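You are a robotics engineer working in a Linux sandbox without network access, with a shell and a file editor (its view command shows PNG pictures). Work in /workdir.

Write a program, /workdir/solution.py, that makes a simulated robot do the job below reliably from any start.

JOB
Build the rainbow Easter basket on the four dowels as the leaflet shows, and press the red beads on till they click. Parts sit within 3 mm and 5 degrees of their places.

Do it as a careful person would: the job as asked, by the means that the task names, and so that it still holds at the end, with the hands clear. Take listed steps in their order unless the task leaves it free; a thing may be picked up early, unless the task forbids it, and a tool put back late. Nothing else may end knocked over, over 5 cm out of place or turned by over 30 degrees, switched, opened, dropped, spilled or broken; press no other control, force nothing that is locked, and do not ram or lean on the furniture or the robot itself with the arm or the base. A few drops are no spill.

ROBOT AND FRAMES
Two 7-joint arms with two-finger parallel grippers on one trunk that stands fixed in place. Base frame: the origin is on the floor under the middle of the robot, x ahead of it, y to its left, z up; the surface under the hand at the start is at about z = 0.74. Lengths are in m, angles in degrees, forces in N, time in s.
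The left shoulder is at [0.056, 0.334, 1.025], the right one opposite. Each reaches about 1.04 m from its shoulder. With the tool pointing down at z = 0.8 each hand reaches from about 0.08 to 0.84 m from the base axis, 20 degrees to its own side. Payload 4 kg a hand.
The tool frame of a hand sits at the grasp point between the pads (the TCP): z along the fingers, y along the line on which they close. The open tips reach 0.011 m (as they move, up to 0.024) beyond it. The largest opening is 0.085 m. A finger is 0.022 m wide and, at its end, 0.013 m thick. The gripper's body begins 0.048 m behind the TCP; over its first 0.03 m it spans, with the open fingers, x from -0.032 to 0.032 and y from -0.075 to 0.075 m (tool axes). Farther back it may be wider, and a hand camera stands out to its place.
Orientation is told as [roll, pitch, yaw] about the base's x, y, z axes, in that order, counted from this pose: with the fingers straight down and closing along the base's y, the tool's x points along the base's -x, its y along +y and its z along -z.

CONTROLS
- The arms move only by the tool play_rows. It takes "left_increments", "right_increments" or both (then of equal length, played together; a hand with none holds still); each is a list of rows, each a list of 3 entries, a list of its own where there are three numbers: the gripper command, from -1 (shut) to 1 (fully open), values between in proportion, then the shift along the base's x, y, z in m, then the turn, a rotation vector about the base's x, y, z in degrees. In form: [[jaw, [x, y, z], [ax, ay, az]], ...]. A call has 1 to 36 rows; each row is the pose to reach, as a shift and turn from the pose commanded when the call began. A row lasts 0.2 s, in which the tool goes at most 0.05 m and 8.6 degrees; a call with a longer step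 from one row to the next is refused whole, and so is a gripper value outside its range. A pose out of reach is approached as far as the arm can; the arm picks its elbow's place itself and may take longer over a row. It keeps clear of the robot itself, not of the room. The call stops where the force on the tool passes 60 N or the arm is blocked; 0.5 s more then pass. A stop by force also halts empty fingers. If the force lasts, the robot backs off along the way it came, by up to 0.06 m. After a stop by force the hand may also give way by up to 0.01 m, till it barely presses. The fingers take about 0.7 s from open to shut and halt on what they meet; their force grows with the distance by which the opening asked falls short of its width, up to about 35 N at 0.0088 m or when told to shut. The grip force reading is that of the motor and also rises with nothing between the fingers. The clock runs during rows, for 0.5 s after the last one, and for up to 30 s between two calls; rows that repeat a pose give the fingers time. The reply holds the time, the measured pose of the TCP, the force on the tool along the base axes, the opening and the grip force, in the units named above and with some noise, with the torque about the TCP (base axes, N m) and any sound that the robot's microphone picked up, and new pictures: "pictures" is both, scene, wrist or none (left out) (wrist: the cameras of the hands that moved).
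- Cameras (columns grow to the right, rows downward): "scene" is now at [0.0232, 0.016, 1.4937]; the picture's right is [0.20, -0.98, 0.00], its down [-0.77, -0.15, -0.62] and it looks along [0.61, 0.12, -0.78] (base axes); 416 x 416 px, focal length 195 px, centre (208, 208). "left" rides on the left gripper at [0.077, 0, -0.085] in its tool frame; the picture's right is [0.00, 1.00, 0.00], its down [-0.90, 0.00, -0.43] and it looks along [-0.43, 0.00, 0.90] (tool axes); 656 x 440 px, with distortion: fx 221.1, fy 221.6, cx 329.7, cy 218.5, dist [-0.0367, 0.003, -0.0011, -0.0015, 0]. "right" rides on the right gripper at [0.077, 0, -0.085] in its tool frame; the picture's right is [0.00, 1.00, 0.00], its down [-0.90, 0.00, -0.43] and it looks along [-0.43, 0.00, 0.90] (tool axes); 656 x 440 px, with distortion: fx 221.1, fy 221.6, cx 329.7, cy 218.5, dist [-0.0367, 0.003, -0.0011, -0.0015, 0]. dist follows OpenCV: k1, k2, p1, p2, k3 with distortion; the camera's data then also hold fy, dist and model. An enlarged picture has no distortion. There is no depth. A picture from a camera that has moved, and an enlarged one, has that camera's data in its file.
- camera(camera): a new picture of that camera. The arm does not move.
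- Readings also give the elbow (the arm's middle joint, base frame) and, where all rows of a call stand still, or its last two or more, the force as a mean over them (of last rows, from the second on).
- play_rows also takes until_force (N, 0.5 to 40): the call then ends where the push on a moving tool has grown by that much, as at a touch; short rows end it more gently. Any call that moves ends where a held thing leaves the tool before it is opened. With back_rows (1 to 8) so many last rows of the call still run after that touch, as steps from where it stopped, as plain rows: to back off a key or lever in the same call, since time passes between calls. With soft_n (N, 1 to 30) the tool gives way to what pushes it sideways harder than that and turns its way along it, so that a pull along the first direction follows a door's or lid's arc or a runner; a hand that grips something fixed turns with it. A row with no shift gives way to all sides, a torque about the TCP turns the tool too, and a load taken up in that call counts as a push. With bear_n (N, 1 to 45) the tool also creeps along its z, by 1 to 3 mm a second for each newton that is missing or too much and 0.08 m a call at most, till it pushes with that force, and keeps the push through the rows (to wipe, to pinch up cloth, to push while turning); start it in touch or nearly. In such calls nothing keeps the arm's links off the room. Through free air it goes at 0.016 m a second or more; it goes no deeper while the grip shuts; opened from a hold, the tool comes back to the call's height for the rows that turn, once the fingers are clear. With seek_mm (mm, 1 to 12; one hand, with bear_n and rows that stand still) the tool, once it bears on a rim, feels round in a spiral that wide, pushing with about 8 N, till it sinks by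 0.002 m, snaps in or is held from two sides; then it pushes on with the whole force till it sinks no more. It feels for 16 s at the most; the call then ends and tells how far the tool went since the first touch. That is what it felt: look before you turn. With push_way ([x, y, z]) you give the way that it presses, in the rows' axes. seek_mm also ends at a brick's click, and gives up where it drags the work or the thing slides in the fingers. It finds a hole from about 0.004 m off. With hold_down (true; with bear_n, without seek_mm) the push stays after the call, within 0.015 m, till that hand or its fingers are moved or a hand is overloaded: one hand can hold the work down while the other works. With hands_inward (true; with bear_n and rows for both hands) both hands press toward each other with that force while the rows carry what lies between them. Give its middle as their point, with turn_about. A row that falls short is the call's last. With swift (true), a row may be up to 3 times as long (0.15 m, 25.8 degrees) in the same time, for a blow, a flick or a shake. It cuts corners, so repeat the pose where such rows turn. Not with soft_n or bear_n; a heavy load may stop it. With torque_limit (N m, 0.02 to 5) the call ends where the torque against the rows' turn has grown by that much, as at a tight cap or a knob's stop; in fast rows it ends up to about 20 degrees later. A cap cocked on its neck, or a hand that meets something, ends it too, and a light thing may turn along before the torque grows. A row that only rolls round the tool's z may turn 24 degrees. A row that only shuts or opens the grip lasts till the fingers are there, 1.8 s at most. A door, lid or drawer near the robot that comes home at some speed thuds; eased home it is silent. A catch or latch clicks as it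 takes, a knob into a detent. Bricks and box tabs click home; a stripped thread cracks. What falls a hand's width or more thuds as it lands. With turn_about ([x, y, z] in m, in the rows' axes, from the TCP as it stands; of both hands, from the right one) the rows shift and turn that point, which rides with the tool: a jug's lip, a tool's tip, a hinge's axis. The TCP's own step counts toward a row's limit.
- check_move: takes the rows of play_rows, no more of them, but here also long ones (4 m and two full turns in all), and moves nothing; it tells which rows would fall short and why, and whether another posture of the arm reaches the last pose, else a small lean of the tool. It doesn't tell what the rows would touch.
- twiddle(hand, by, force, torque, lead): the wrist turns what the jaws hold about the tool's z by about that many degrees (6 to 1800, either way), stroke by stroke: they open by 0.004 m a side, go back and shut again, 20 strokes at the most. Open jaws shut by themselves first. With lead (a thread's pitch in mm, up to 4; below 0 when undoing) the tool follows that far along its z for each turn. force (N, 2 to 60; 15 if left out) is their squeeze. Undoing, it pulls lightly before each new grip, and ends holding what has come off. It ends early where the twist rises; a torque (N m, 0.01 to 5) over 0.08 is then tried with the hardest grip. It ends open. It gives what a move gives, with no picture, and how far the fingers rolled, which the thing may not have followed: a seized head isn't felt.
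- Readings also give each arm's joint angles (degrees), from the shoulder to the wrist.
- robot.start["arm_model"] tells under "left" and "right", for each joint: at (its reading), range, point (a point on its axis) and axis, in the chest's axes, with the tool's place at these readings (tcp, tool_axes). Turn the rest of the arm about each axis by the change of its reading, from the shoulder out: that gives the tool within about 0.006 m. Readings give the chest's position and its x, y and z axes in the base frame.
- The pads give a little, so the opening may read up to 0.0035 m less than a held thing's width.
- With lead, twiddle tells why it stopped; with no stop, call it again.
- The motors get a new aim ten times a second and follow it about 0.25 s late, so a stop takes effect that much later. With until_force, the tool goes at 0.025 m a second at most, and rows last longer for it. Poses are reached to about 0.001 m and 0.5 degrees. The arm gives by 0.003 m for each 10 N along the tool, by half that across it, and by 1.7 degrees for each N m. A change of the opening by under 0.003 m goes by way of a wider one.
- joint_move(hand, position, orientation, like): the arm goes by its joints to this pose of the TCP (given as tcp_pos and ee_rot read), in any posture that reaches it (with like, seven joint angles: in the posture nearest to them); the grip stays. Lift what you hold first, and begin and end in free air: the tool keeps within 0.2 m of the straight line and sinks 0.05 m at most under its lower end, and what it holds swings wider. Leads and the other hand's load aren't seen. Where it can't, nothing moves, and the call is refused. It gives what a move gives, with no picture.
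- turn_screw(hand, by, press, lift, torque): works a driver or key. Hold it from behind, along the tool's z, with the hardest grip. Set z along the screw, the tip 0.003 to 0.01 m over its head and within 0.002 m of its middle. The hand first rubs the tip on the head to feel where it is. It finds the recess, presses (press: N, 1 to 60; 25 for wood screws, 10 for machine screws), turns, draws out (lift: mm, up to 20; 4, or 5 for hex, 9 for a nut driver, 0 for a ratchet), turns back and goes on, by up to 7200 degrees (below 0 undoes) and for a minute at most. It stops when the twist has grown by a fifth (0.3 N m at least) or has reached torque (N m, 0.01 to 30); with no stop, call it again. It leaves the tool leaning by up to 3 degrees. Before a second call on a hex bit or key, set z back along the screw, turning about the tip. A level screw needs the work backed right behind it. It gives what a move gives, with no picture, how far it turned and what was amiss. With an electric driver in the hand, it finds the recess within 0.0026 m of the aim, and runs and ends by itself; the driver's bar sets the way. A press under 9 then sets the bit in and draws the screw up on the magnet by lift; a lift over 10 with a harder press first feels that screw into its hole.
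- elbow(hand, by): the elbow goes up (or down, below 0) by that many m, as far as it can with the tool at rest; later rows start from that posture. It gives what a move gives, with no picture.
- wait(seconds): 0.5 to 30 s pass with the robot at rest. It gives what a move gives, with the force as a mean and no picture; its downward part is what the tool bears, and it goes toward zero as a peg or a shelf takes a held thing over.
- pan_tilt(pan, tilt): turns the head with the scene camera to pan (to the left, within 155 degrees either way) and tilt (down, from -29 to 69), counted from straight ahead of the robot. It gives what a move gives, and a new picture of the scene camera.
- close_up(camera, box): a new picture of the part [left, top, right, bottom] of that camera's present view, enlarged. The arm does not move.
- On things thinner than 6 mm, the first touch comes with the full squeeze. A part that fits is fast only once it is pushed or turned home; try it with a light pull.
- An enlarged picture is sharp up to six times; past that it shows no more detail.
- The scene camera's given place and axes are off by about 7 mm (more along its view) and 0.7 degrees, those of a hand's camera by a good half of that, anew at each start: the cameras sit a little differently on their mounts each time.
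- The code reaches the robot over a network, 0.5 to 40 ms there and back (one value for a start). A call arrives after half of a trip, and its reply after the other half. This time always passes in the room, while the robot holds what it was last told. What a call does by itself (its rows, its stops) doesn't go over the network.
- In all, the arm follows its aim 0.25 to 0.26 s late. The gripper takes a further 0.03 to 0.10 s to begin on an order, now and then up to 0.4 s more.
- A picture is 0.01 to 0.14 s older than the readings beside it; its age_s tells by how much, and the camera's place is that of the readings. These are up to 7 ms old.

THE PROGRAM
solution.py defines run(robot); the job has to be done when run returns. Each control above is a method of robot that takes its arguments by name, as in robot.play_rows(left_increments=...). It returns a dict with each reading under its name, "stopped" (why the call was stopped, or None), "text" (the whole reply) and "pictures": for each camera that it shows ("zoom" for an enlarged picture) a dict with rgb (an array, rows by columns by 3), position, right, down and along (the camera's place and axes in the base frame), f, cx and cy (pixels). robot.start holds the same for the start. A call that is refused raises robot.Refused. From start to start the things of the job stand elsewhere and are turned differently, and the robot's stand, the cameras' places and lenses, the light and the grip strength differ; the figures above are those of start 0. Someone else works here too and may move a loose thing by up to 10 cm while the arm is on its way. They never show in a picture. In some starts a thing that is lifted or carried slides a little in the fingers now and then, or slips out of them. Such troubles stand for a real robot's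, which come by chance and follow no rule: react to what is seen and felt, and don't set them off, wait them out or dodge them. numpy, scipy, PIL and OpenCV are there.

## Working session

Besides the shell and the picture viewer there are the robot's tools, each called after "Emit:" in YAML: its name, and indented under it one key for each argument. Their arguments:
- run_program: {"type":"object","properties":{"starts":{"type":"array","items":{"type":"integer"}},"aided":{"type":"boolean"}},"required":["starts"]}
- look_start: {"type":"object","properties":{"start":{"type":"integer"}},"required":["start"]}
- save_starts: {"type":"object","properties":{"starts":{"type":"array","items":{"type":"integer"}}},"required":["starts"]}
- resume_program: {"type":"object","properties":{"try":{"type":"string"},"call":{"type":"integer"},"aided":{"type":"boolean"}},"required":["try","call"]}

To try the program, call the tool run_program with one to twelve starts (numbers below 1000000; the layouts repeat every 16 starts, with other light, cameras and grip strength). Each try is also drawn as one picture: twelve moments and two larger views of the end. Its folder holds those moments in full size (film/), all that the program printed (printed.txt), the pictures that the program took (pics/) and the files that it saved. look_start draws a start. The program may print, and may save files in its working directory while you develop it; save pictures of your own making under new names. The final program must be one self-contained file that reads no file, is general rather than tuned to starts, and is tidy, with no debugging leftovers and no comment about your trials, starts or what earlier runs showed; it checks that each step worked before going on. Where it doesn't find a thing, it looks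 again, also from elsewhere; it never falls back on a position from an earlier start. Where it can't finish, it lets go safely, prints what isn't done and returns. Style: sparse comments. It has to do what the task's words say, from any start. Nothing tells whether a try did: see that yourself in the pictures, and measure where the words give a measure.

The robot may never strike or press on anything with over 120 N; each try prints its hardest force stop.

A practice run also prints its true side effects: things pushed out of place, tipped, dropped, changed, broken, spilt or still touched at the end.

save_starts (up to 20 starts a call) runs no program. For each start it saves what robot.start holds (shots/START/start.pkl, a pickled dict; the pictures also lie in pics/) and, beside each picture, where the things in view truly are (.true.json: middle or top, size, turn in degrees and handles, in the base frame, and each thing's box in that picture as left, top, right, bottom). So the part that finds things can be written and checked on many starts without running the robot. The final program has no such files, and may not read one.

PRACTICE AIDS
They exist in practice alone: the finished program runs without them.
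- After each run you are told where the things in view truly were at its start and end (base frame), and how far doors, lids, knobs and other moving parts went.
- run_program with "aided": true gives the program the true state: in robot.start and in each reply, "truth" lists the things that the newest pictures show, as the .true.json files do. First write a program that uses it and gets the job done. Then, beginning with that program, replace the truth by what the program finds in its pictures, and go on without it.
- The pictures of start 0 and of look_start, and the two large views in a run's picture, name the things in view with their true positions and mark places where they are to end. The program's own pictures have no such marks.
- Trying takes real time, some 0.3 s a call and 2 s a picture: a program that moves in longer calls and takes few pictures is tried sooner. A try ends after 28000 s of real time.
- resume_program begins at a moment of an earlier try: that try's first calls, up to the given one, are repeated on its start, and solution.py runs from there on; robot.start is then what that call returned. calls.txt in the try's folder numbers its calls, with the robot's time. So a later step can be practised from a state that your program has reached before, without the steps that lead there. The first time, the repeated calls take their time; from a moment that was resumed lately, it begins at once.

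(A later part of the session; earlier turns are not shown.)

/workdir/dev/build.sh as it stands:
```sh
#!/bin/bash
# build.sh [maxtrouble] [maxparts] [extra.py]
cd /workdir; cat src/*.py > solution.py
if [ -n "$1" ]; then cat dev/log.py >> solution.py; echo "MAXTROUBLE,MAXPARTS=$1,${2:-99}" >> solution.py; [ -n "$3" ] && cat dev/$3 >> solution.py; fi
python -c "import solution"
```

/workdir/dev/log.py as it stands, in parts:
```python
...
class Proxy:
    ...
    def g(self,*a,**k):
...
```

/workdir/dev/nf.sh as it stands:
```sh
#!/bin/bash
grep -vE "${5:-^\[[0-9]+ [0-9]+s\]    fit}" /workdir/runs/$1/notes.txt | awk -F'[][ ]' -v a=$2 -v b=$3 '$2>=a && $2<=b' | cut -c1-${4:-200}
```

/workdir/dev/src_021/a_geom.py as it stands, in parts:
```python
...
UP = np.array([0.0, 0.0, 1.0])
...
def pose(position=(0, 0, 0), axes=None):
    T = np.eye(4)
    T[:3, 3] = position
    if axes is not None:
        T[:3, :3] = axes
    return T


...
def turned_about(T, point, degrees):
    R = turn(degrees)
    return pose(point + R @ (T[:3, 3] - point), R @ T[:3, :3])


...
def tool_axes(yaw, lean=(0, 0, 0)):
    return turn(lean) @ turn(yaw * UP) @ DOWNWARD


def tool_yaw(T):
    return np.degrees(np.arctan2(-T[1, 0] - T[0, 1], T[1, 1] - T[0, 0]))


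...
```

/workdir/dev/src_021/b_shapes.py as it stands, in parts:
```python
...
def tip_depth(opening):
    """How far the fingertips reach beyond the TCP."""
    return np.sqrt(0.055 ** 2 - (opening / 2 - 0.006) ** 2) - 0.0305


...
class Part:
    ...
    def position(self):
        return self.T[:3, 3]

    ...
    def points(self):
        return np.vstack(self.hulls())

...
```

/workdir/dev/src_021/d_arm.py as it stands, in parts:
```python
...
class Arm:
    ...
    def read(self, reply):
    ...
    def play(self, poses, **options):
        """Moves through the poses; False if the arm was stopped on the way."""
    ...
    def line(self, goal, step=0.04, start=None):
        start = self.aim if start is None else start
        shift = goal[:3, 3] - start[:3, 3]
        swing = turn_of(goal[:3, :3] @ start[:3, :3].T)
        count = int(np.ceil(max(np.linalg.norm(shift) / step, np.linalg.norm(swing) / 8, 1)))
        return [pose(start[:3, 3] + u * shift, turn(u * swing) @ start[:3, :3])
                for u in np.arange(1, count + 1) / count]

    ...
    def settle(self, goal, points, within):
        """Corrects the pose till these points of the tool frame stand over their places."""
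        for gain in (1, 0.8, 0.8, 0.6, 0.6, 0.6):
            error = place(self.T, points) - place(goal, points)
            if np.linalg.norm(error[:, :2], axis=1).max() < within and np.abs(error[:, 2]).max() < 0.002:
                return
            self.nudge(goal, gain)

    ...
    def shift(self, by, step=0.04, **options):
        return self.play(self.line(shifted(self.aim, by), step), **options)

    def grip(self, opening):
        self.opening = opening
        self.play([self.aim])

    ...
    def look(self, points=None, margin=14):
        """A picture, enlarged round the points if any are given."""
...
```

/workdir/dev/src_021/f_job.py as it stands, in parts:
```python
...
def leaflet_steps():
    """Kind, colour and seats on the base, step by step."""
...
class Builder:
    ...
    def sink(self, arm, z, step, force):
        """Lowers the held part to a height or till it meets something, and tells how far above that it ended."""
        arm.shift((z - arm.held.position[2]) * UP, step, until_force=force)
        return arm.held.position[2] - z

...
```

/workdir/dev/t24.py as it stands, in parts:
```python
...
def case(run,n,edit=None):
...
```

```bash
cd /workdir; dev/nf.sh 021_start128 520 760 190 'survey|fit green base|fit (pink|orange|white)' | cut -c1-170 | head -80
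```

```text
[520 729s] shift right at [ 0.6104 -0.0122  0.7716] F[ 1. -1.  0.] w0.0173 by [-0.     -0.     -0.0277]
[523 732s] lay_down right at [ 0.61   -0.0132  0.8115] F[-0.1  0.8 -0.7] w0.0285
[541 758s] ====== red 15
[541 758s] grasp red bead [ 0.6097 -0.0116  0.752 ] y0.0 rp[ 0. -0.] left direct=True lean[-2. -6.] off-0.006 bite2.5 room14 span0.0210 tw18 1.5s
[548 768s]    fit red bead pics[545, 549] q=0.92 d=[-0.8  0.6  5.6] r=[-0.  0. -0.]
[565 792s]    fit red bead pics[545, 549, 552, 556, 559, 562, 566] q=0.93 d=[-0.1 -0.1 -0.3] r=[-0. -0. -0.]
[565 792s] grasp red bead [ 0.6087 -0.0111  0.7573] y-108.0 rp[180.  58.] left direct=False lean[-12.   3.] off-0.006 bite6.5 room14 span0.0210 tw-78 8.4s
[569 809s]    fit red bead pics[570] q=1.00 d=[-0.2  0.   0. ] r=[-0.  -0.   0.2]
[574 815s] shift left at [ 0.6081 -0.0121  0.7766] F[-0.4  1.  -0.9] w0.0346 by [-0.0012 -0.0042 -0.0207]
[577 819s] pick True left at [ 0.6073 -0.0115  0.8176] F[ 1.   0.5 -1.4] w0.0207 hold z 0.0185 planned 0.0178
[577 819s] free_spot [ 0.6181 -0.0394  0.7741] lean[ 25. -25.] 3.2s
[579 828s] shift left at [ 0.6165 -0.0386  0.774 ] F[ 0.7  0.2 -0.4] w0.0207 by [-0.    -0.    -0.028]
[582 831s] lay_down left at [ 0.5994 -0.0548  0.8064] F[ 0.8 -0.4 -0.2] w0.0321
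[582 831s] ====== red 15
[582 831s] grasp red bead [ 0.6274 -0.0277  0.7555] y51.9 rp[ 0. -0.] left direct=True lean[ 0. -0.] off0.000 bite6.5 room14 span0.0210 tw2 0.4s
[588 838s]    fit red bead pics[586, 589] q=0.95 d=[-2.7 -1.6  1.1] r=[ 0. -0.  0.]
[588 838s] grasp red bead [ 0.627  -0.0308  0.7555] y0.0 rp[ 0. -0.] right direct=True lean[ 0. -0.] off0.000 bite6.5 room14 span0.0210 tw2 0.3s
[592 851s]    fit red bead pics[593] q=0.98 d=[-1.4 -1.4  0. ] r=[-0. -0. -0.]
[594 856s] shift right at [ 0.6268 -0.0318  0.7714] F[-0.1  0.1 -0.2] w0.035 by [ 0.     -0.     -0.0216]
[597 859s] pick True right at [ 0.6275 -0.0334  0.8129] F[-0.5  0.7 -1.1] w0.0195 hold z 0.0159 planned 0.0178
[601 864s]    fit red bead pics[602] q=0.89 d=[-0.5 -1.1  0.9] r=[-0.  0. -0.]
[603 866s] line_up True right at [0.5643 0.076  0.8645] F[-0.1  0.7 -1. ] w0.0195 base [0.5081 0.1285 0.7669] y1.7 rp[ 0. -0.] err[ 0.3 -0.1 12.1] tw53 lean[0.1 0.2]
[604 869s] sink left 14.7 right at [0.5646 0.0765 0.8631] F[-1.  -0.5  0.8] w0.0195
[609 872s]    fit red bead pics[610] q=0.88 d=[-0.2  0.1  0. ] r=[ 0. -0. -0.]
[610 874s] line_up True right at [0.5635 0.0762 0.8636] F[ 0.5 -0.4 -0.3] w0.0195 base [0.5078 0.1283 0.7669] y1.7 rp[ 0. -0.] err[-0.4  0.1 11.3] tw52 lean[-0.4  0.1]
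[611 877s] sink left 14.6 right at [0.5639 0.0767 0.8629] F[-1.2 -0.3  1.1] w0.0195
[616 880s]    fit red bead pics[617] q=0.89 d=[ 0.2  0.1 -0.1] r=[ 0. -0. -0.]
[620 884s] line_up True right at [0.5641 0.0764 0.8649] F[-0.4  0.  -0.4] w0.0195 base [0.5079 0.1286 0.7669] y1.6 rp[ 0. -0.] err[ 0.3  0.3 12.5] tw52 lean[-0.2 -0.2]
[621 887s] sink left 14.7 right at [0.5637 0.076  0.8631] F[ 0.6 -0.3  0.4] w0.0195
[622 888s] TROUBLE in seat the red bead does not go on its dowels
[622 888s] free_spot [ 0.6141 -0.0122  0.7722] lean[ 0. -0.] 3.3s
[624 897s] TROUBLE in travel the red bead slipped out of the fingers
[666 956s] ====== red 15
[666 956s] grasp red bead [ 0.4038 -0.2154  0.752 ] y0.0 rp[ 0. -0.] right direct=True lean[ 2. -6.] off-0.006 bite2.5 room14 span0.0210 tw-4 1.3s
[672 965s]    fit red bead pics[670, 673] q=0.99 d=[-1.9 -0.2 -3.9] r=[-0. -0. -0.]
[672 965s] grasp red bead [ 0.402  -0.2156  0.7475] y0.0 rp[ 0. -0.] right direct=True lean[ 0. -0.] off0.006 bite6.5 room14 span0.0210 tw-19 1.6s
[675 970s]    fit red bead pics[676] q=0.99 d=[-0.5  0.1 -0. ] r=[0.  0.  0.2]
[678 975s] shift right at [ 0.3956 -0.2154  0.7661] F[0.5 0.  0.1] w0.0349 by [-0.      0.     -0.0214]
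[681 979s] pick True right at [ 0.4784 -0.203   0.808 ] F[0.3 0.8 0.5] w0.021 hold z 0.0186 planned 0.0178
[685 985s]    fit red bead pics[686] q=0.92 d=[-0.5 -0.6 -0.4] r=[-0. -0.  0.]
[686 986s] line_up True right at [0.5646 0.0696 0.8684] F[0.  0.7 0.1] w0.021 base [0.508  0.1286 0.7669] y1.6 rp[ 0. -0.] err[ 0.4 -0.1 12.1] tw53 lean[-0.1  0.3]
[687 991s]    reply: heard: snap
[687 991s] sink left 3.6 right at [0.5647 0.0691 0.8559] F[-1.1 -3.7  7.2] w0.021
[689 994s] seat True
[691 994s]    fit red bead pics[692] q=1.00 d=[-0.5 -0.2 -0.2] r=[-0.   0.1  0. ]
[691 994s] ====== red 16
[691 994s] grasp red bead [ 0.6178 -0.0074  0.752 ] y0.0 rp[ 0. -0.] right direct=True lean[ 6. -2.] off-0.006 bite2.5 room14 span0.0210 tw47 1.4s
[697 1001s]    fit red bead pics[695, 698] q=0.89 d=[0.4 0.1 4.6] r=[ 0. -0. -0.]
[712 1018s]    fit red bead pics[695, 698, 701, 704, 707, 710, 713] q=0.84 d=[-0.3  0.3  0.9] r=[ 0.  0. -0.]
[712 1018s] grasp red bead [ 0.6179 -0.007   0.7575] y-30.0 rp[ 0. 68.] right direct=False lean[25. 25.] off0.006 bite6.5 room14 span0.0210 tw-61 7.7s
[715 1031s]    fit red bead pics[716] q=0.99 d=[-0.3 -0.2 -0. ] r=[-0.   0.   3.4]
[717 1035s] shift right at [ 0.6202 -0.0097  0.7769] F[-0.1  0.5  0.3] w0.0357 by [-0.008   0.0089 -0.0166]
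[720 1038s] pick True right at [ 0.6209 -0.0107  0.8201] F[1.  0.1 0.1] w0.0199 hold z 0.0176 planned 0.0178
[720 1038s] free_spot [ 0.6006 -0.0357  0.7743] lean[ 16. -28.] 1.7s
[722 1048s] shift right at [ 0.6012 -0.035   0.7744] F[-0.7 -0.5  0.8] w0.0199 by [-0.     -0.     -0.0283]
[725 1051s] lay_down right at [ 0.5837 -0.0465  0.8077] F[ 0.9  0.1 -0.2] w0.0316
[725 1051s] ====== red 16
[725 1051s] grasp red bead [ 0.6135 -0.0276  0.7555] y35.7 rp[ 0. -0.] right direct=True lean[ 0. -0.] off0.000 bite6.5 room14 span0.0210 tw1 0.1s
[731 1058s]    fit red bead pics[729, 732] q=0.97 d=[ 0.1 -4.2  0.6] r=[-0.  0.  0.]
[731 1058s] grasp red bead [ 0.616  -0.031   0.7555] y0.0 rp[ 0. -0.] right direct=True lean[ 0. -0.] off0.000 bite6.5 room14 span0.0210 tw2 0.1s
[734 1062s]    fit red bead pics[735] q=1.00 d=[-0.  -0.3 -0. ] r=[-0.  0. -0.]
[737 1067s] shift right at [ 0.6173 -0.032   0.7729] F[ 0.8 -0.2 -0.4] w0.0356 by [-0.     -0.     -0.0208]
[740 1070s] pick True right at [ 0.6178 -0.0333  0.8154] F[ 0.  -0.2  0.3] w0.0197 hold z 0.0174 planned 0.0178
[744 1074s]    fit red bead pics[745] q=0.91 d=[-1.  -1.2 -0.6] r=[-0.  0. -0.]
[750 1080s] line_up True right at [0.4554 0.0733 0.8667] F[-0.8  0.2 -1.2] w0.0197 base [0.5082 0.1283 0.7669] y1.7 rp[ 0. -0.] err[ 0.8 -0.  11.4] tw31 lean[ 0.1 -0.1]
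[751 1084s]    reply: heard: snap
[751 1084s] sink left 3.3 right at [0.4546 0.0728 0.8546] F[-3.3 -2.6  5.8] w0.0197
[753 1087s] seat True
[755 1088s]    fit red bead pics[756] q=0.99 d=[-0.1 -0.1 -0.2] r=[0. 0. 0.]
```

```bash
cd /workdir; dev/nf.sh 021_start128 495 521 200 'survey|fit green base|fit (pink|orange|white)' | tail -12; echo; grep -n "TROUBLE" runs/021_start138/notes.txt | tail -1; n=$(grep "TROUBLE" runs/021_start138/notes.txt | tail -1 | sed 's/^\[\([0-9]*\) .*/\1/'); dev/nf.sh 021_start138 $((n-24)) $((n+100)) 180 'survey|fit green base|fit (pink|orange|white)' | head -32; echo; grep -hE "fit red bead pics\[[0-9]+, [0-9]+\]" runs/021_*/notes.txt | grep -oE "q=[0-9.]+" | sort | uniq -c | tr '\n' ' '
```

```text
[501 696s]    fit red bead pics[498, 502] q=0.99 d=[ 0.3 -0.7  3.5] r=[-0. -0. -0.]
[501 696s] grasp red bead [ 0.4314 -0.1712  0.7555] y0.0 rp[ 0. -0.] right direct=True lean[ 0. -0.] off0.000 bite6.5 room14 span0.0210 tw7 0.2s
[505 701s]    fit red bead pics[506] q=1.00 d=[ 0.1  0.  -0. ] r=[-0.   0.   0.5]
[511 708s] shift right at [ 0.4321 -0.1709  0.7736] F[ 0.2  0.5 -0.2] w0.0347 by [-0.     -0.     -0.0208]
[514 712s] pick True right at [ 0.4829 -0.1709  0.8147] F[0.5 0.2 0.4] w0.0197 hold z 0.0181 planned 0.0178
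[518 717s]    fit red bead pics[519] q=0.00 d=[0. 0. 0.] r=[0. 0. 0.]
[518 717s] TROUBLE in check_hold the red bead does not lie in the fingers as it should
[518 717s] free_spot [ 0.6131 -0.0125  0.7736] lean[ 0. -0.] 3.0s
[520 729s] shift right at [ 0.6104 -0.0122  0.7716] F[ 1. -1.  0.] w0.0173 by [-0.     -0.     -0.0277]

345:[720 1060s] TROUBLE in check_hold the red bead does not lie in the fingers as it should
[696 1027s]    fit red bead pics[697] q=0.97 d=[-0.6 -0.2 -0.4] r=[-0.  0.  0.]
[697 1029s] line_up True left at [0.3523 0.155  0.8689] F[-0.7  0.7  0.1] w0.0204 base [0.4126 0.1066 0.7671] y5.9 rp[ 0. -0.] err[-0.1 -0.2 12.5] tw-23 lean[ 0.1 -0.3]
[698 1034s]    reply: heard: snap
[698 1034s] sink left 2.8 left at [0.3518 0.1558 0.8552] F[-1.5  2.3  8.2] w0.0204
[700 1036s] seat True
[702 1037s]    fit red bead pics[703] q=1.00 d=[-0.6 -0.2 -0.6] r=[0. 0. 0.]
[702 1037s] ====== red 15
[702 1037s] grasp red bead [ 0.4139 -0.0163  0.752 ] y0.0 rp[ 0. -0.] left direct=True lean[ 6. -0.] off0.006 bite2.5 room14 span0.0210 tw-43 1.3s
[708 1044s]    fit red bead pics[706, 709] q=1.00 d=[ 0.1 -0.8  3.7] r=[-0.  0. -0.]
[708 1044s] grasp red bead [ 0.414  -0.0171  0.7555] y0.0 rp[ 0. -0.] left direct=True lean[ 0. -0.] off0.000 bite6.5 room14 span0.0210 tw-46 0.2s
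[711 1048s]    fit red bead pics[712] q=1.00 d=[-0.2  0.2 -0. ] r=[ 0. -0.  0.]
[713 1052s] shift left at [ 0.4137 -0.0173  0.773 ] F[-0.4  0.5 -0.1] w0.0352 by [ 0.      0.     -0.0212]
[716 1056s] pick True left at [ 0.4143 -0.0174  0.8143] F[ 1.2  0.5 -0.6] w0.0197 hold z 0.0175 planned 0.0178
[720 1060s]    fit red bead pics[721] q=0.00 d=[0. 0. 0.] r=[0. 0. 0.]
[720 1060s] TROUBLE in check_hold the red bead does not lie in the fingers as it should
[720 1060s] free_spot [0.5668 0.0183 0.773 ] lean[ 0. -0.] 3.1s
[722 1069s] shift left at [0.5661 0.0177 0.7711] F[-0.6 -0.5  1.1] w0.0181 by [-0.     -0.     -0.0253]
[725 1072s] lay_down left at [0.566  0.0184 0.8122] F[ 0.3 -0.2  0.3] w0.0285
[742 1095s] ====== red 15
[742 1095s] grasp red bead [ 0.3782 -0.2136  0.752 ] y0.0 rp[ 0. -0.] right direct=True lean[-2.  6.] off0.006 bite2.5 room14 span0.0210 tw-5 1.2s
[748 1103s]    fit red bead pics[746, 749] q=1.00 d=[0.1 1.2 3.2] r=[0. 0. 0.]
[748 1103s] grasp red bead [ 0.3783 -0.2124  0.7555] y0.0 rp[ 0. -0.] right direct=True lean[ 0. -0.] off0.000 bite6.5 room14 span0.0210 tw-6 0.1s
[751 1106s]    fit red bead pics[752] q=1.00 d=[-0.3  0.1 -0. ] r=[-0.   0.  -0.2]
[754 1112s] shift right at [ 0.3774 -0.2112  0.7739] F[-0.7 -0.6  0.2] w0.0348 by [-0.     -0.     -0.0196]
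[757 1116s] pick True right at [ 0.4227 -0.2076  0.8153] F[-0.6  0.4  0.8] w0.0206 hold z 0.0184 planned 0.0178
[761 1121s]    fit red bead pics[762] q=0.98 d=[-0.7 -0.1 -0.6] r=[-0. -0. -0.]
[762 1122s] line_up True right at [0.4727 0.0585 0.8683] F[-0.3 -0.2 -0.6] w0.0206 base [0.412  0.1066 0.7671] y6.0 rp[ 0. -0.] err[ 0.3  0.1 11.7] tw53 lean[-0.3 -0. ]
[763 1127s]    reply: heard: snap
[763 1127s] sink left 2.9 right at [0.4725 0.058  0.8555] F[-2.1 -2.6  6.3] w0.0206
[765 1129s] seat True
[767 1130s]    fit red bead pics[768] q=1.00 d=[-0.2 -0.1 -0.3] r=[-0.   0.1 -0. ]
[767 1130s] ====== red 16

      1 q=0.84       1 q=0.85       1 q=0.89       1 q=0.92       1 q=0.93       2 q=0.95       2 q=0.96       1 q=0.97       4 q=0.98      29 q=0.99      16 q=1.00 
```

```bash
cd /workdir/dev; python df.py 4 021_start128:486,519p,602,686 021_start138:697,721p 021_start137:634,732
```

```text
Traceback (most recent call last):
  File "/workdir/dev/df.py", line 38, in <module>
    F=max([F for F in L if any(v['pic'].get('n')==int(n.rstrip('b')) for v in F['views']) and (F['kind']=='Base')==n.endswith('b')],key=lambda F:F['q'])
ValueError: max() iterable argument is empty
```

View /workdir/v.png

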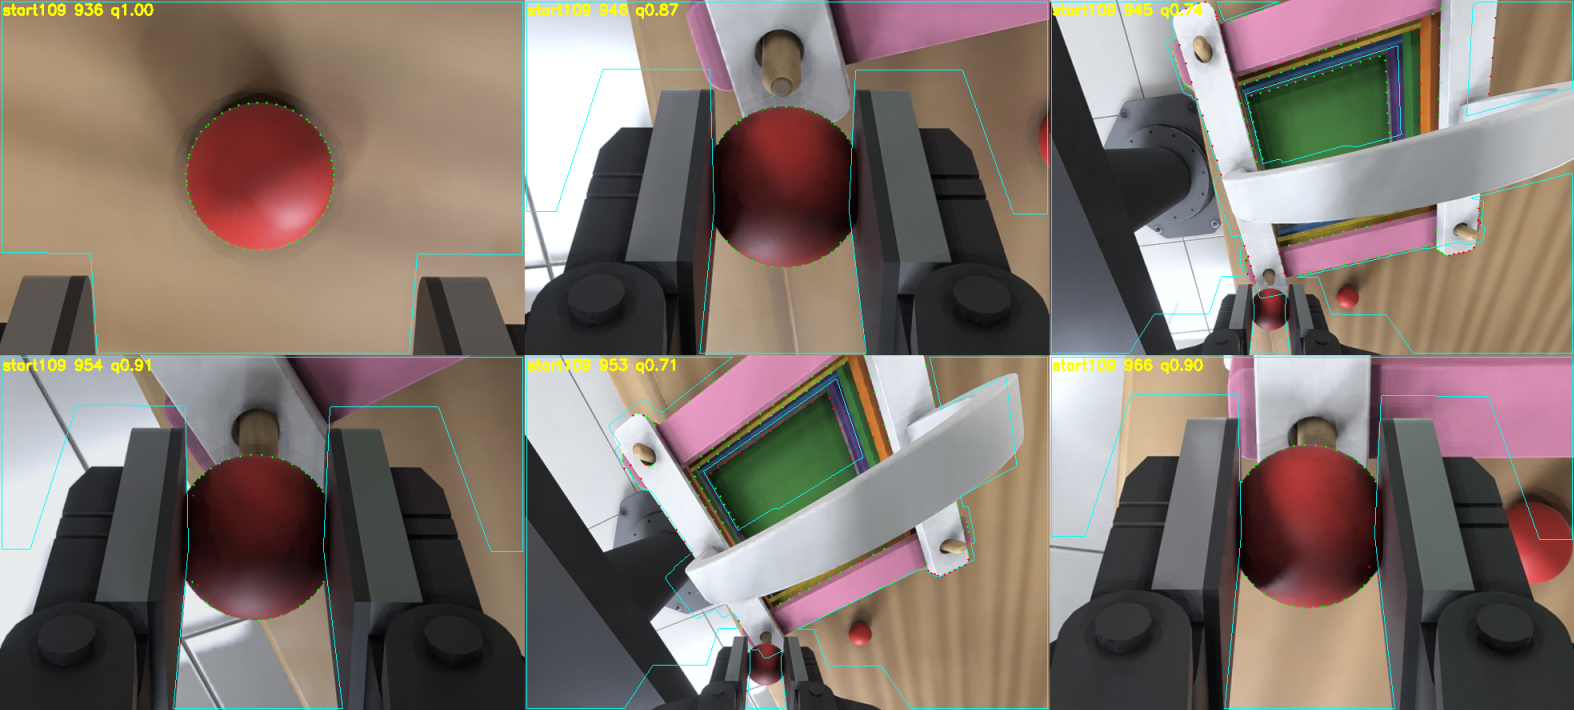

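```bash
cd /workdir/dev; python df.py 4 021_start128:519p,602,686 021_start138:697,721p 021_start137:564,634,732
```

```text
(no output)
```

View /workdir/v.png

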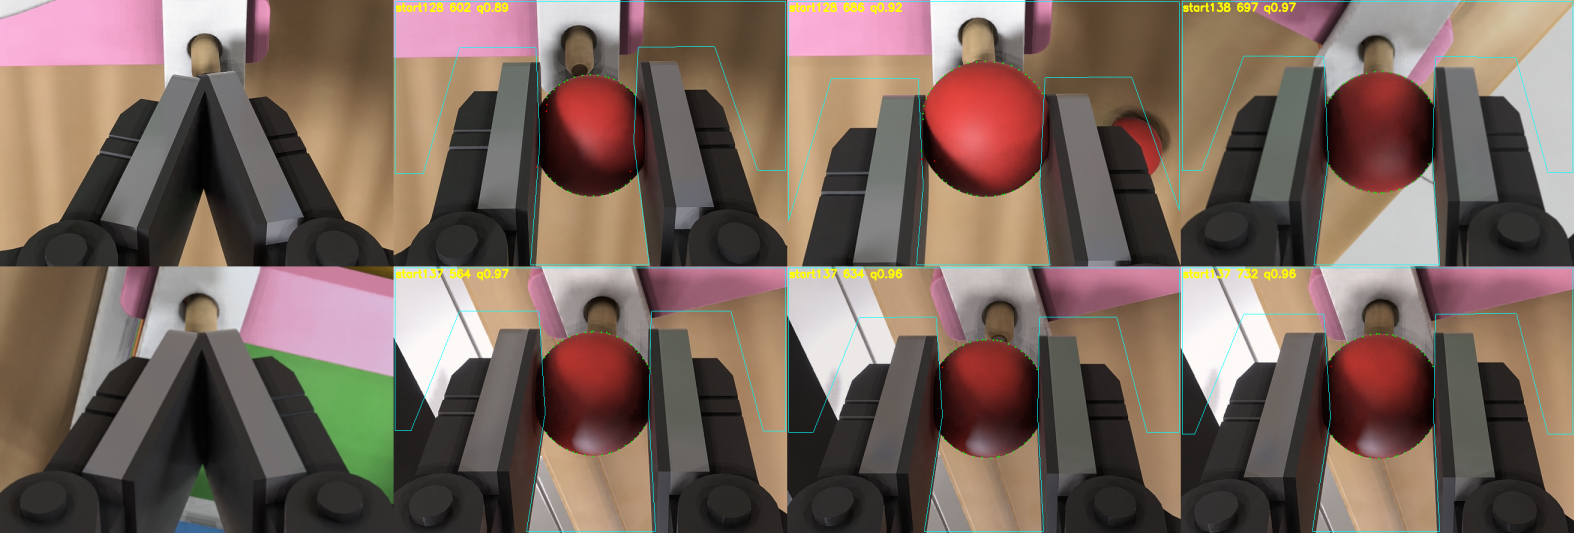

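```bash
cd /workdir; python - <<'E'
import glob,re
rows=[]
for d in sorted(glob.glob('runs/021_*')+glob.glob('runs/015_*')):
    for blk in open(d+'/notes.txt').read().split('======')[1:]:
        if blk.split()[0]!='red': continue
        p=re.search(r'pick True (\w+) .* w([\d.]+) hold z ([\d.]+) planned ([\d.]+)',blk); g=re.findall(r'grasp red.*direct=(\w+) lean\[(.*?)\] off(\S+) bite(\S+)',blk)
        if not p or g[-1][0]!='True': continue
        out='snap1' if len(re.findall('line_up True',blk))==1 and 'seat True' in blk else 'snapN' if 'seat True' in blk else re.search(r'TROUBLE in (\w+)',blk)[1] if 'TROUBLE' in blk else '?'
        f=re.search(r'pick True[\s\S]*?fit red bead pics\[\d+\] q=(\S+) d=\[(.*?)\]',blk)
        rows.append((float(p[2]),float(p[3]),g[-1][2],g[-1][1].replace(' ',''),out,d[14:],f and ' '.join(f[2].split())))
import itertools
for w,grp in itertools.groupby(sorted(rows),key=lambda r:r[0]):
    grp=list(grp); print(w,len(grp),'z',[round(r[1]*1e3,1) for r in grp],'off',sum(float(r[2])!=0 for r in grp),[r[4]+':'+r[5] for r in grp if r[4]!='snap1'])
E
```

```text
0.0193 2 z [17.6, 18.7] off 1 ['snapN:97']
0.0194 1 z [17.5] off 0 []
0.0195 4 z [15.9, 16.2, 16.8, 19.1] off 2 ['seat:128']
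0.0196 8 z [17.2, 17.5, 17.7, 17.8, 18.0, 18.3, 18.7, 19.1] off 0 ['seat:137']
0.0197 9 z [17.0, 17.4, 17.5, 17.5, 17.8, 18.1, 18.2, 19.1, 19.9] off 1 ['check_hold:138', 'check_hold:128']
0.0198 6 z [16.4, 16.6, 17.1, 17.1, 18.7, 18.9] off 1 ['travel:129', 'snapN:97']
0.0199 4 z [17.4, 18.7, 18.8, 19.1] off 1 []
0.02 9 z [16.3, 17.2, 17.3, 17.3, 17.9, 18.0, 18.1, 19.2, 20.0] off 0 []
0.0201 4 z [17.2, 17.5, 18.9, 19.1] off 0 ['snapN:132']
0.0202 3 z [16.5, 17.9, 18.2] off 0 []
0.0203 3 z [16.7, 16.7, 18.1] off 0 []
0.0204 9 z [16.3, 17.0, 17.6, 17.9, 18.4, 18.6, 18.8, 19.1, 19.3] off 0 ['seat:137']
0.0205 3 z [16.3, 18.5, 19.2] off 0 []
0.0206 4 z [17.4, 17.8, 18.4, 19.6] off 0 []
0.0207 6 z [17.0, 17.4, 17.7, 17.7, 18.8, 18.9] off 0 ['snapN:101', 'snapN:98']
0.0208 5 z [16.3, 17.2, 18.2, 18.2, 18.9] off 0 []
0.0209 7 z [16.8, 16.8, 18.1, 18.5, 18.9, 19.3, 19.9] off 3 ['snapN:137']
0.021 3 z [16.9, 18.4, 18.6] off 1 []
```

```bash
cd /workdir; cat > dev/beadx.py <<'E'
CASES=[[(10,0),(0,10),(-14,0),(0,-14)],[(0,7),(7,0),(0,18),(18,0)],[(0,-10),(-10,0),(10,10),(0,14)]]
_init=Builder.__init__
def init(self,robot):
    _init(self,robot); self.to_do=self.to_do[-1:]; x=robot.start['left_tcp_pos'][0]
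    STATE['cases']=list(CASES[int(np.argmin(np.abs(np.array([.4739,.4807,.4531])-x)))])
Builder.__init__=init
_survey=Builder.survey
def survey(self,thorough=False):
    keep=self.to_do; self.to_do=list(leaflet_steps())[:-1]+keep; _survey(self,thorough); self.to_do=keep
Builder.survey=survey
def tl():
    t=STATE['truth']; t=t.get('things',t) if isinstance(t,dict) else t
    return [(x['centre'],x['tilt']) for x in (t or []) if 'bead' in x['name'] and x['centre'][2]>.8 and np.linalg.norm(np.array(x['centre'])[:2]-STATE['at'][:2])<.02]
def press(self,arm,spun):
    part=arm.held; STATE['at']=part.position
    z=(self.scene.base.T@spun)[2,3]; case=STATE['cases'].pop(0) if STATE['cases'] and len(STATE['cases'])==len(self.to_do[0][2]) else (0,0)
    out=[f"w{arm.width} {tl()}"]
    T=turned_about(arm.T,arm.held.position-.005*UP,case[0]*arm.T[:3,0]+case[1]*arm.T[:3,1])
    if any(case): arm.play(arm.line(T)); arm.settle(T,[arm.hold[:3,3]],.0003)
    def say(tag,left):
        ok='snap' in arm.text; F=arm.force; arm.look(part.points()); STATE['truth']=arm.robot.camera(camera=arm.side).get('truth')
        out.append(f"{tag} {'SNAP' if ok else 'none'} {left*1e3:.1f} F{F} {tl()}"); return ok
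    left=self.sink(arm,z-.004,.0008,10); ok=say('first',left)
    if not ok and left<.007:
        arm.shift((z+.001-part.position[2])*UP); arm.grip(.03); say('open',0); arm.grip(0)
        ok=say('regrip',self.sink(arm,z-.005,.0008,10))
        if not ok:
            arm.held=None; arm.grip(.032); arm.shift(.03*UP); arm.grip(0)
            G=pose((self.scene.base.T@spun)[:3,3]+(.0105+tip_depth(0)+.005)*UP,tool_axes(tool_yaw(arm.T)))
            arm.play(arm.line(G)); arm.settle(G,[[0,0,.024]],.0008); arm.shift(-.012*UP,.0008,until_force=10); ok=say('top',arm.position[2]-tip_depth(0)-.0105-z); arm.shift(.01*UP); ok=True
    print(case,'\n     '.join(out))
    return ok
Builder.press=press
E
dev/build.sh 4 99 beadx.py
```

```text
(no output)
```

Emit:
run_program:
  starts: [0,1,2]
  aided: true

```text
start 0: the program ran to its end; ended at 303 s after 263 calls; force stops 0; side effects: none; picture: runs/022_start0/film.png
truly, at the start (base frame, m): dowel base middle [0.505, 0.126, 0.794], turned -90.0 degrees; basket slat middle [0.664, -0.252, 0.752], turned 53.0 degrees; basket slat middle [0.555, 0.326, 0.752], turned -88.0 degrees; basket slat middle [0.665, -0.073, 0.752], turned -90.0 degrees; basket slat middle [0.657, 0.242, 0.752], turned -171.0 degrees; basket slat middle [0.467, 0.527, 0.752], turned -147.0 degrees; basket slat middle [0.611, -0.074, 0.752], turned -92.0 degrees; basket slat middle [0.638, 0.519, 0.752], turned 19.0 degrees; basket slat middle [0.719, -0.073, 0.752], turned -88.0 degrees; basket slat middle [0.509, -0.284, 0.752], turned -3.0 degrees; basket slat middle [0.466, 0.321, 0.752], turned 58.0 degrees; basket slat middle [0.542, -0.034, 0.752], turned -59.0 degrees; basket slat middle [0.65, 0.401, 0.752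], turned -97.0 degrees; basket hoop middle [0.712, 0.114, 0.792], turned -69.0 degrees; wooden bead middle [0.605, 0.335, 0.757], turned -150.0 degrees; wooden bead middle [0.692, 0.433, 0.757], turned 69.0 degrees
truly, at the end (base frame, m): dowel base middle [0.503, 0.127, 0.794], turned -90.0 degrees; basket slat middle [0.664, -0.252, 0.752], turned 53.0 degrees; basket slat middle [0.555, 0.326, 0.752], turned -88.0 degrees; basket slat middle [0.665, -0.073, 0.752], turned -90.0 degrees; basket slat middle [0.657, 0.242, 0.752], turned -171.0 degrees; basket slat middle [0.467, 0.527, 0.752], turned -147.0 degrees; basket slat middle [0.611, -0.074, 0.752], turned -92.0 degrees; basket slat middle [0.638, 0.519, 0.752], turned 19.0 degrees; basket slat middle [0.719, -0.073, 0.752], turned -88.0 degrees; basket slat middle [0.509, -0.284, 0.752], turned -3.0 degrees; basket slat middle [0.466, 0.321, 0.752], turned 58.0 degrees; basket slat middle [0.542, -0.034, 0.752], turned -59.0 degrees; basket slat middle [0.65, 0.401, 0.752], turned -97.0 degrees; basket hoop middle [0.712, 0.114, 0.792], turned -69.0 degrees; wooden bead middle [0.448, 0.181, 0.839], turned -172.0 degrees; wooden bead middle [0.558, 0.181, 0.838], turned 53.0 degrees
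(10, 0) w0.0193 [([0.56, 0.181, 0.851], 1)]
     first none 2.3 F[0.3 1.8 3.3] [([0.559, 0.18, 0.838], 10)]
     open none 0.0 F[-0.8 -0.2 -0.3] [([0.559, 0.18, 0.838], 8)]
     regrip none 4.1 F[-0.8  1.9  7.4] [([0.559, 0.18, 0.838], 8)]
     top none -2.6 F[-0.9  1.3  9.2] [([0.559, 0.18, 0.838], 10)]
(0, 10) w0.0198 [([0.449, 0.18, 0.851], 1)]
     first none 2.4 F[-0.1 -2.2  5.1] [([0.448, 0.181, 0.838], 9)]
     open none 0.0 F[ 0.5 -0.4  0. ] [([0.448, 0.182, 0.838], 6)]
     regrip none 3.9 F[-1.2  0.2  1.1] [([0.448, 0.181, 0.838], 6)]
     top SNAP -0.7 F[1.7 0.2 1.6] [([0.448, 0.181, 0.839], 0)]
(-14, 0) w0.0197 []
     first none 3.5 F[-0.9  0.2  7.3] []
     open none 0.0 F[ 0.   0.  -0.8] []
     regrip none 4.2 F[-0.5 -3.6 10.1] []
     top none -1.0 F[-1.  -0.8  8.6] []
(0, -14) w0.0207 []
     first none 4.3 F[-3.5 -2.5  7. ] []
     open none 0.0 F[-0.1 -0.6 -0.1] []
     regrip SNAP 3.6 F[ 0.3 -0.4  0.6] []
time 303 calls 263 troubles 0

start 1: the program ran to its end; ended at 282 s after 231 calls; force stops 0; side effects: none; picture: runs/022_start1/film.png
truly, at the start (base frame, m): dowel base middle [0.452, 0.075, 0.794], turned -90.0 degrees; basket slat middle [0.433, -0.195, 0.752], turned 10.0 degrees; basket slat middle [0.488, 0.254, 0.752], turned 89.0 degrees; basket slat middle [0.735, 0.069, 0.744], turned 94.0 degrees; basket slat middle [0.666, 0.299, 0.752], turned -84.0 degrees; basket slat middle [0.404, 0.251, 0.752], turned -81.0 degrees; basket slat middle [0.557, -0.125, 0.752], turned -92.0 degrees; basket slat middle [0.557, 0.275, 0.752], turned -92.0 degrees; basket slat middle [0.542, -0.325, 0.752], turned -6.0 degrees; basket slat middle [0.692, -0.097, 0.752], turned 77.0 degrees; basket slat middle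 [0.449, 0.275, 0.752], turned -90.0 degrees; basket slat middle [0.348, -0.085, 0.749], turned 88.0 degrees; basket slat middle [0.407, 0.465, 0.752], turned -125.0 degrees; basket hoop middle [0.625, 0.075, 0.792], turned -90.0 degrees; wooden bead middle [0.716, 0.207, 0.749], turned -16.0 degrees; wooden bead middle [0.546, 0.476, 0.757], turned 89.0 degrees
truly, at the end (base frame, m): dowel base middle [0.453, 0.075, 0.794], turned -89.0 degrees; basket slat middle [0.433, -0.195, 0.752], turned 10.0 degrees; basket slat middle [0.488, 0.254, 0.752], turned 89.0 degrees; basket slat middle [0.735, 0.069, 0.744], turned 94.0 degrees; basket slat middle [0.666, 0.299, 0.752], turned -84.0 degrees; basket slat middle [0.404, 0.251, 0.752], turned -81.0 degrees; basket slat middle [0.557, -0.125, 0.752], turned -92.0 degrees; basket slat middle [0.557, 0.275, 0.752], turned -92.0 degrees; basket slat middle [0.542, -0.325, 0.752], turned -6.0 degrees; basket slat middle [0.692, -0.097, 0.752], turned 77.0 degrees; basket slat middle [0.449, 0.275, 0.752], turned -90.0 degrees; basket slat middle [0.348, -0.085, 0.749], turned 88.0 degrees; basket slat middle [0.407, 0.465, 0.752], turned -125.0 degrees; basket hoop middle [0.625, 0.075, 0.792], turned -90.0 degrees; wooden bead middle [0.397, 0.128, 0.838], turned -49.0 degrees; wooden bead middle [0.507, 0.131, 0.839], turned 42.0 degrees
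(0, 7) w0.0196 [([0.507, 0.13, 0.852], 0)]
     first none 1.8 F[-1.8  0.3  4.5] [([0.507, 0.131, 0.838], 7)]
     open none 0.0 F[-0.6 -0.2 -0.1] [([0.507, 0.131, 0.84], 0)]
     regrip SNAP 3.4 F[-0.3  1.   6.1] [([0.508, 0.131, 0.839], 0)]
(7, 0) w0.0197 [([0.398, 0.131, 0.853], 1)]
     first none 1.7 F[-0.5  0.3  5.8] [([0.397, 0.13, 0.838], 8)]
     open none 0.0 F[ 0.5 -0.3  0. ] [([0.397, 0.13, 0.838], 7)]
     regrip none 3.7 F[-1.3  1.6  8.6] [([0.397, 0.13, 0.838], 7)]
     top none -3.3 F[-1.   1.1  8.3] [([0.397, 0.129, 0.838], 9)]
(0, 18) w0.0193 []
     first none 4.2 F[ 0.3 -0.6  9. ] []
     open none 0.0 F[ 0.5  0.2 -0.2] []
     regrip SNAP 3.8 F[-1.1  0.6  1.1] []
(18, 0) w0.0197 []
     first none 5.0 F[-1.2 -2.4  7.4] []
     open none 0.0 F[0.4 0.  0.3] []
     regrip SNAP 4.8 F[-1.4  2.   1. ] []
time 282 calls 231 troubles 0

start 2: the program ran to its end; ended at 430 s after 336 calls; force stops 0; side effects: none; picture: runs/022_start2/film.png
truly, at the start (base frame, m): dowel base middle [0.302, 0.075, 0.794], turned -90.0 degrees; basket slat middle [0.299, -0.125, 0.752], turned -90.0 degrees; basket slat middle [0.408, 0.449, 0.752], turned -135.0 degrees; basket slat middle [0.422, -0.263, 0.752], turned -91.0 degrees; basket slat middle [0.498, 0.334, 0.752], turned 84.0 degrees; basket slat middle [0.286, 0.395, 0.752], turned -128.0 degrees; basket slat middle [0.581, -0.005, 0.744], turned -88.0 degrees; basket slat middle [0.407, 0.308, 0.752], turned -78.0 degrees; basket slat middle [0.564, -0.212, 0.751], turned 34.0 degrees; basket slat middle [0.245, -0.125, 0.752], turned -92.0 degrees; basket slat middle [0.195, 0.306, 0.744], turned 92.0 degrees; basket slat middle [0.366, -0.223, 0.752], turned 74.0 degrees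; basket slat middle [0.564, 0.298, 0.744], turned -89.0 degrees; basket hoop middle [0.483, 0.038, 0.792], turned -4.0 degrees; wooden bead middle [0.304, 0.297, 0.757], turned -49.0 degrees; wooden bead middle [0.441, 0.17, 0.757], turned 171.0 degrees
truly, at the end (base frame, m): dowel base middle [0.302, 0.075, 0.794], turned -90.0 degrees; basket slat middle [0.299, -0.125, 0.752], turned -90.0 degrees; basket slat middle [0.408, 0.449, 0.752], turned -135.0 degrees; basket slat middle [0.422, -0.263, 0.752], turned -91.0 degrees; basket slat middle [0.498, 0.334, 0.752], turned 84.0 degrees; basket slat middle [0.286, 0.395, 0.752], turned -128.0 degrees; basket slat middle [0.581, -0.005, 0.744], turned -88.0 degrees; basket slat middle [0.407, 0.308, 0.752], turned -78.0 degrees; basket slat middle [0.565, -0.212, 0.751], turned 34.0 degrees; basket slat middle [0.245, -0.125, 0.752], turned -92.0 degrees; basket slat middle [0.195, 0.306, 0.744], turned 92.0 degrees; basket slat middle [0.366, -0.223, 0.752], turned 74.0 degrees; basket slat middle [0.564, 0.298, 0.744], turned -89.0 degrees; basket hoop middle [0.483, 0.038, 0.792], turned -4.0 degrees; wooden bead middle [0.358, 0.129, 0.838], turned -63.0 degrees; wooden bead middle [0.247, 0.13, 0.839], turned 144.0 degrees
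(0, -10) w0.0205 [([0.357, 0.129, 0.851], 0)]
     first none 2.6 F[-0.3  4.1  5.4] [([0.359, 0.129, 0.838], 10)]
     open none 0.0 F[-0.3 -0.7 -1.1] [([0.358, 0.129, 0.838], 7)]
     regrip none 3.7 F[-0.3  0.2  0.3] [([0.358, 0.129, 0.838], 6)]
     top none -2.7 F[ 0.7 -0.2  9.6] [([0.358, 0.129, 0.838], 10)]
(-10, 0) w0.0211 [([0.248, 0.13, 0.852], 1)]
     first none 2.0 F[-1.2  0.7  7.2] [([0.248, 0.131, 0.838], 10)]
     open none 0.0 F[ 0.5  0.2 -1.1] [([0.247, 0.131, 0.838], 6)]
     regrip none 4.1 F[-1.  -1.1  0.3] [([0.247, 0.131, 0.839], 2)]
     top none -1.1 F[-0.7  0.5  2.1] [([0.247, 0.13, 0.839], 0)]
Trying again: the right hand could not get to [ 0.26 -0.26  0.81].
(10, 10) w0.02 []
     first none 2.8 F[-1.7 -0.6  5.8] []
     open none 0.0 F[-0.3 -0.8  0.7] []
     regrip none 3.9 F[ 0.6 -1.1  0.8] []
     top none -1.0 F[ 0.3 -0.6  1.7] []
(0, 14) w0.0195 []
     first none 3.6 F[-1.2 -1.5  7.4] []
     open none 0.0 F[-0.9 -0.5  0.7] []
     regrip none 4.2 F[-0.1 -0.1  2. ] []
     top SNAP -1.0 F[-1.1 -0.4  2.6] []
time 430 calls 333 troubles 1
```

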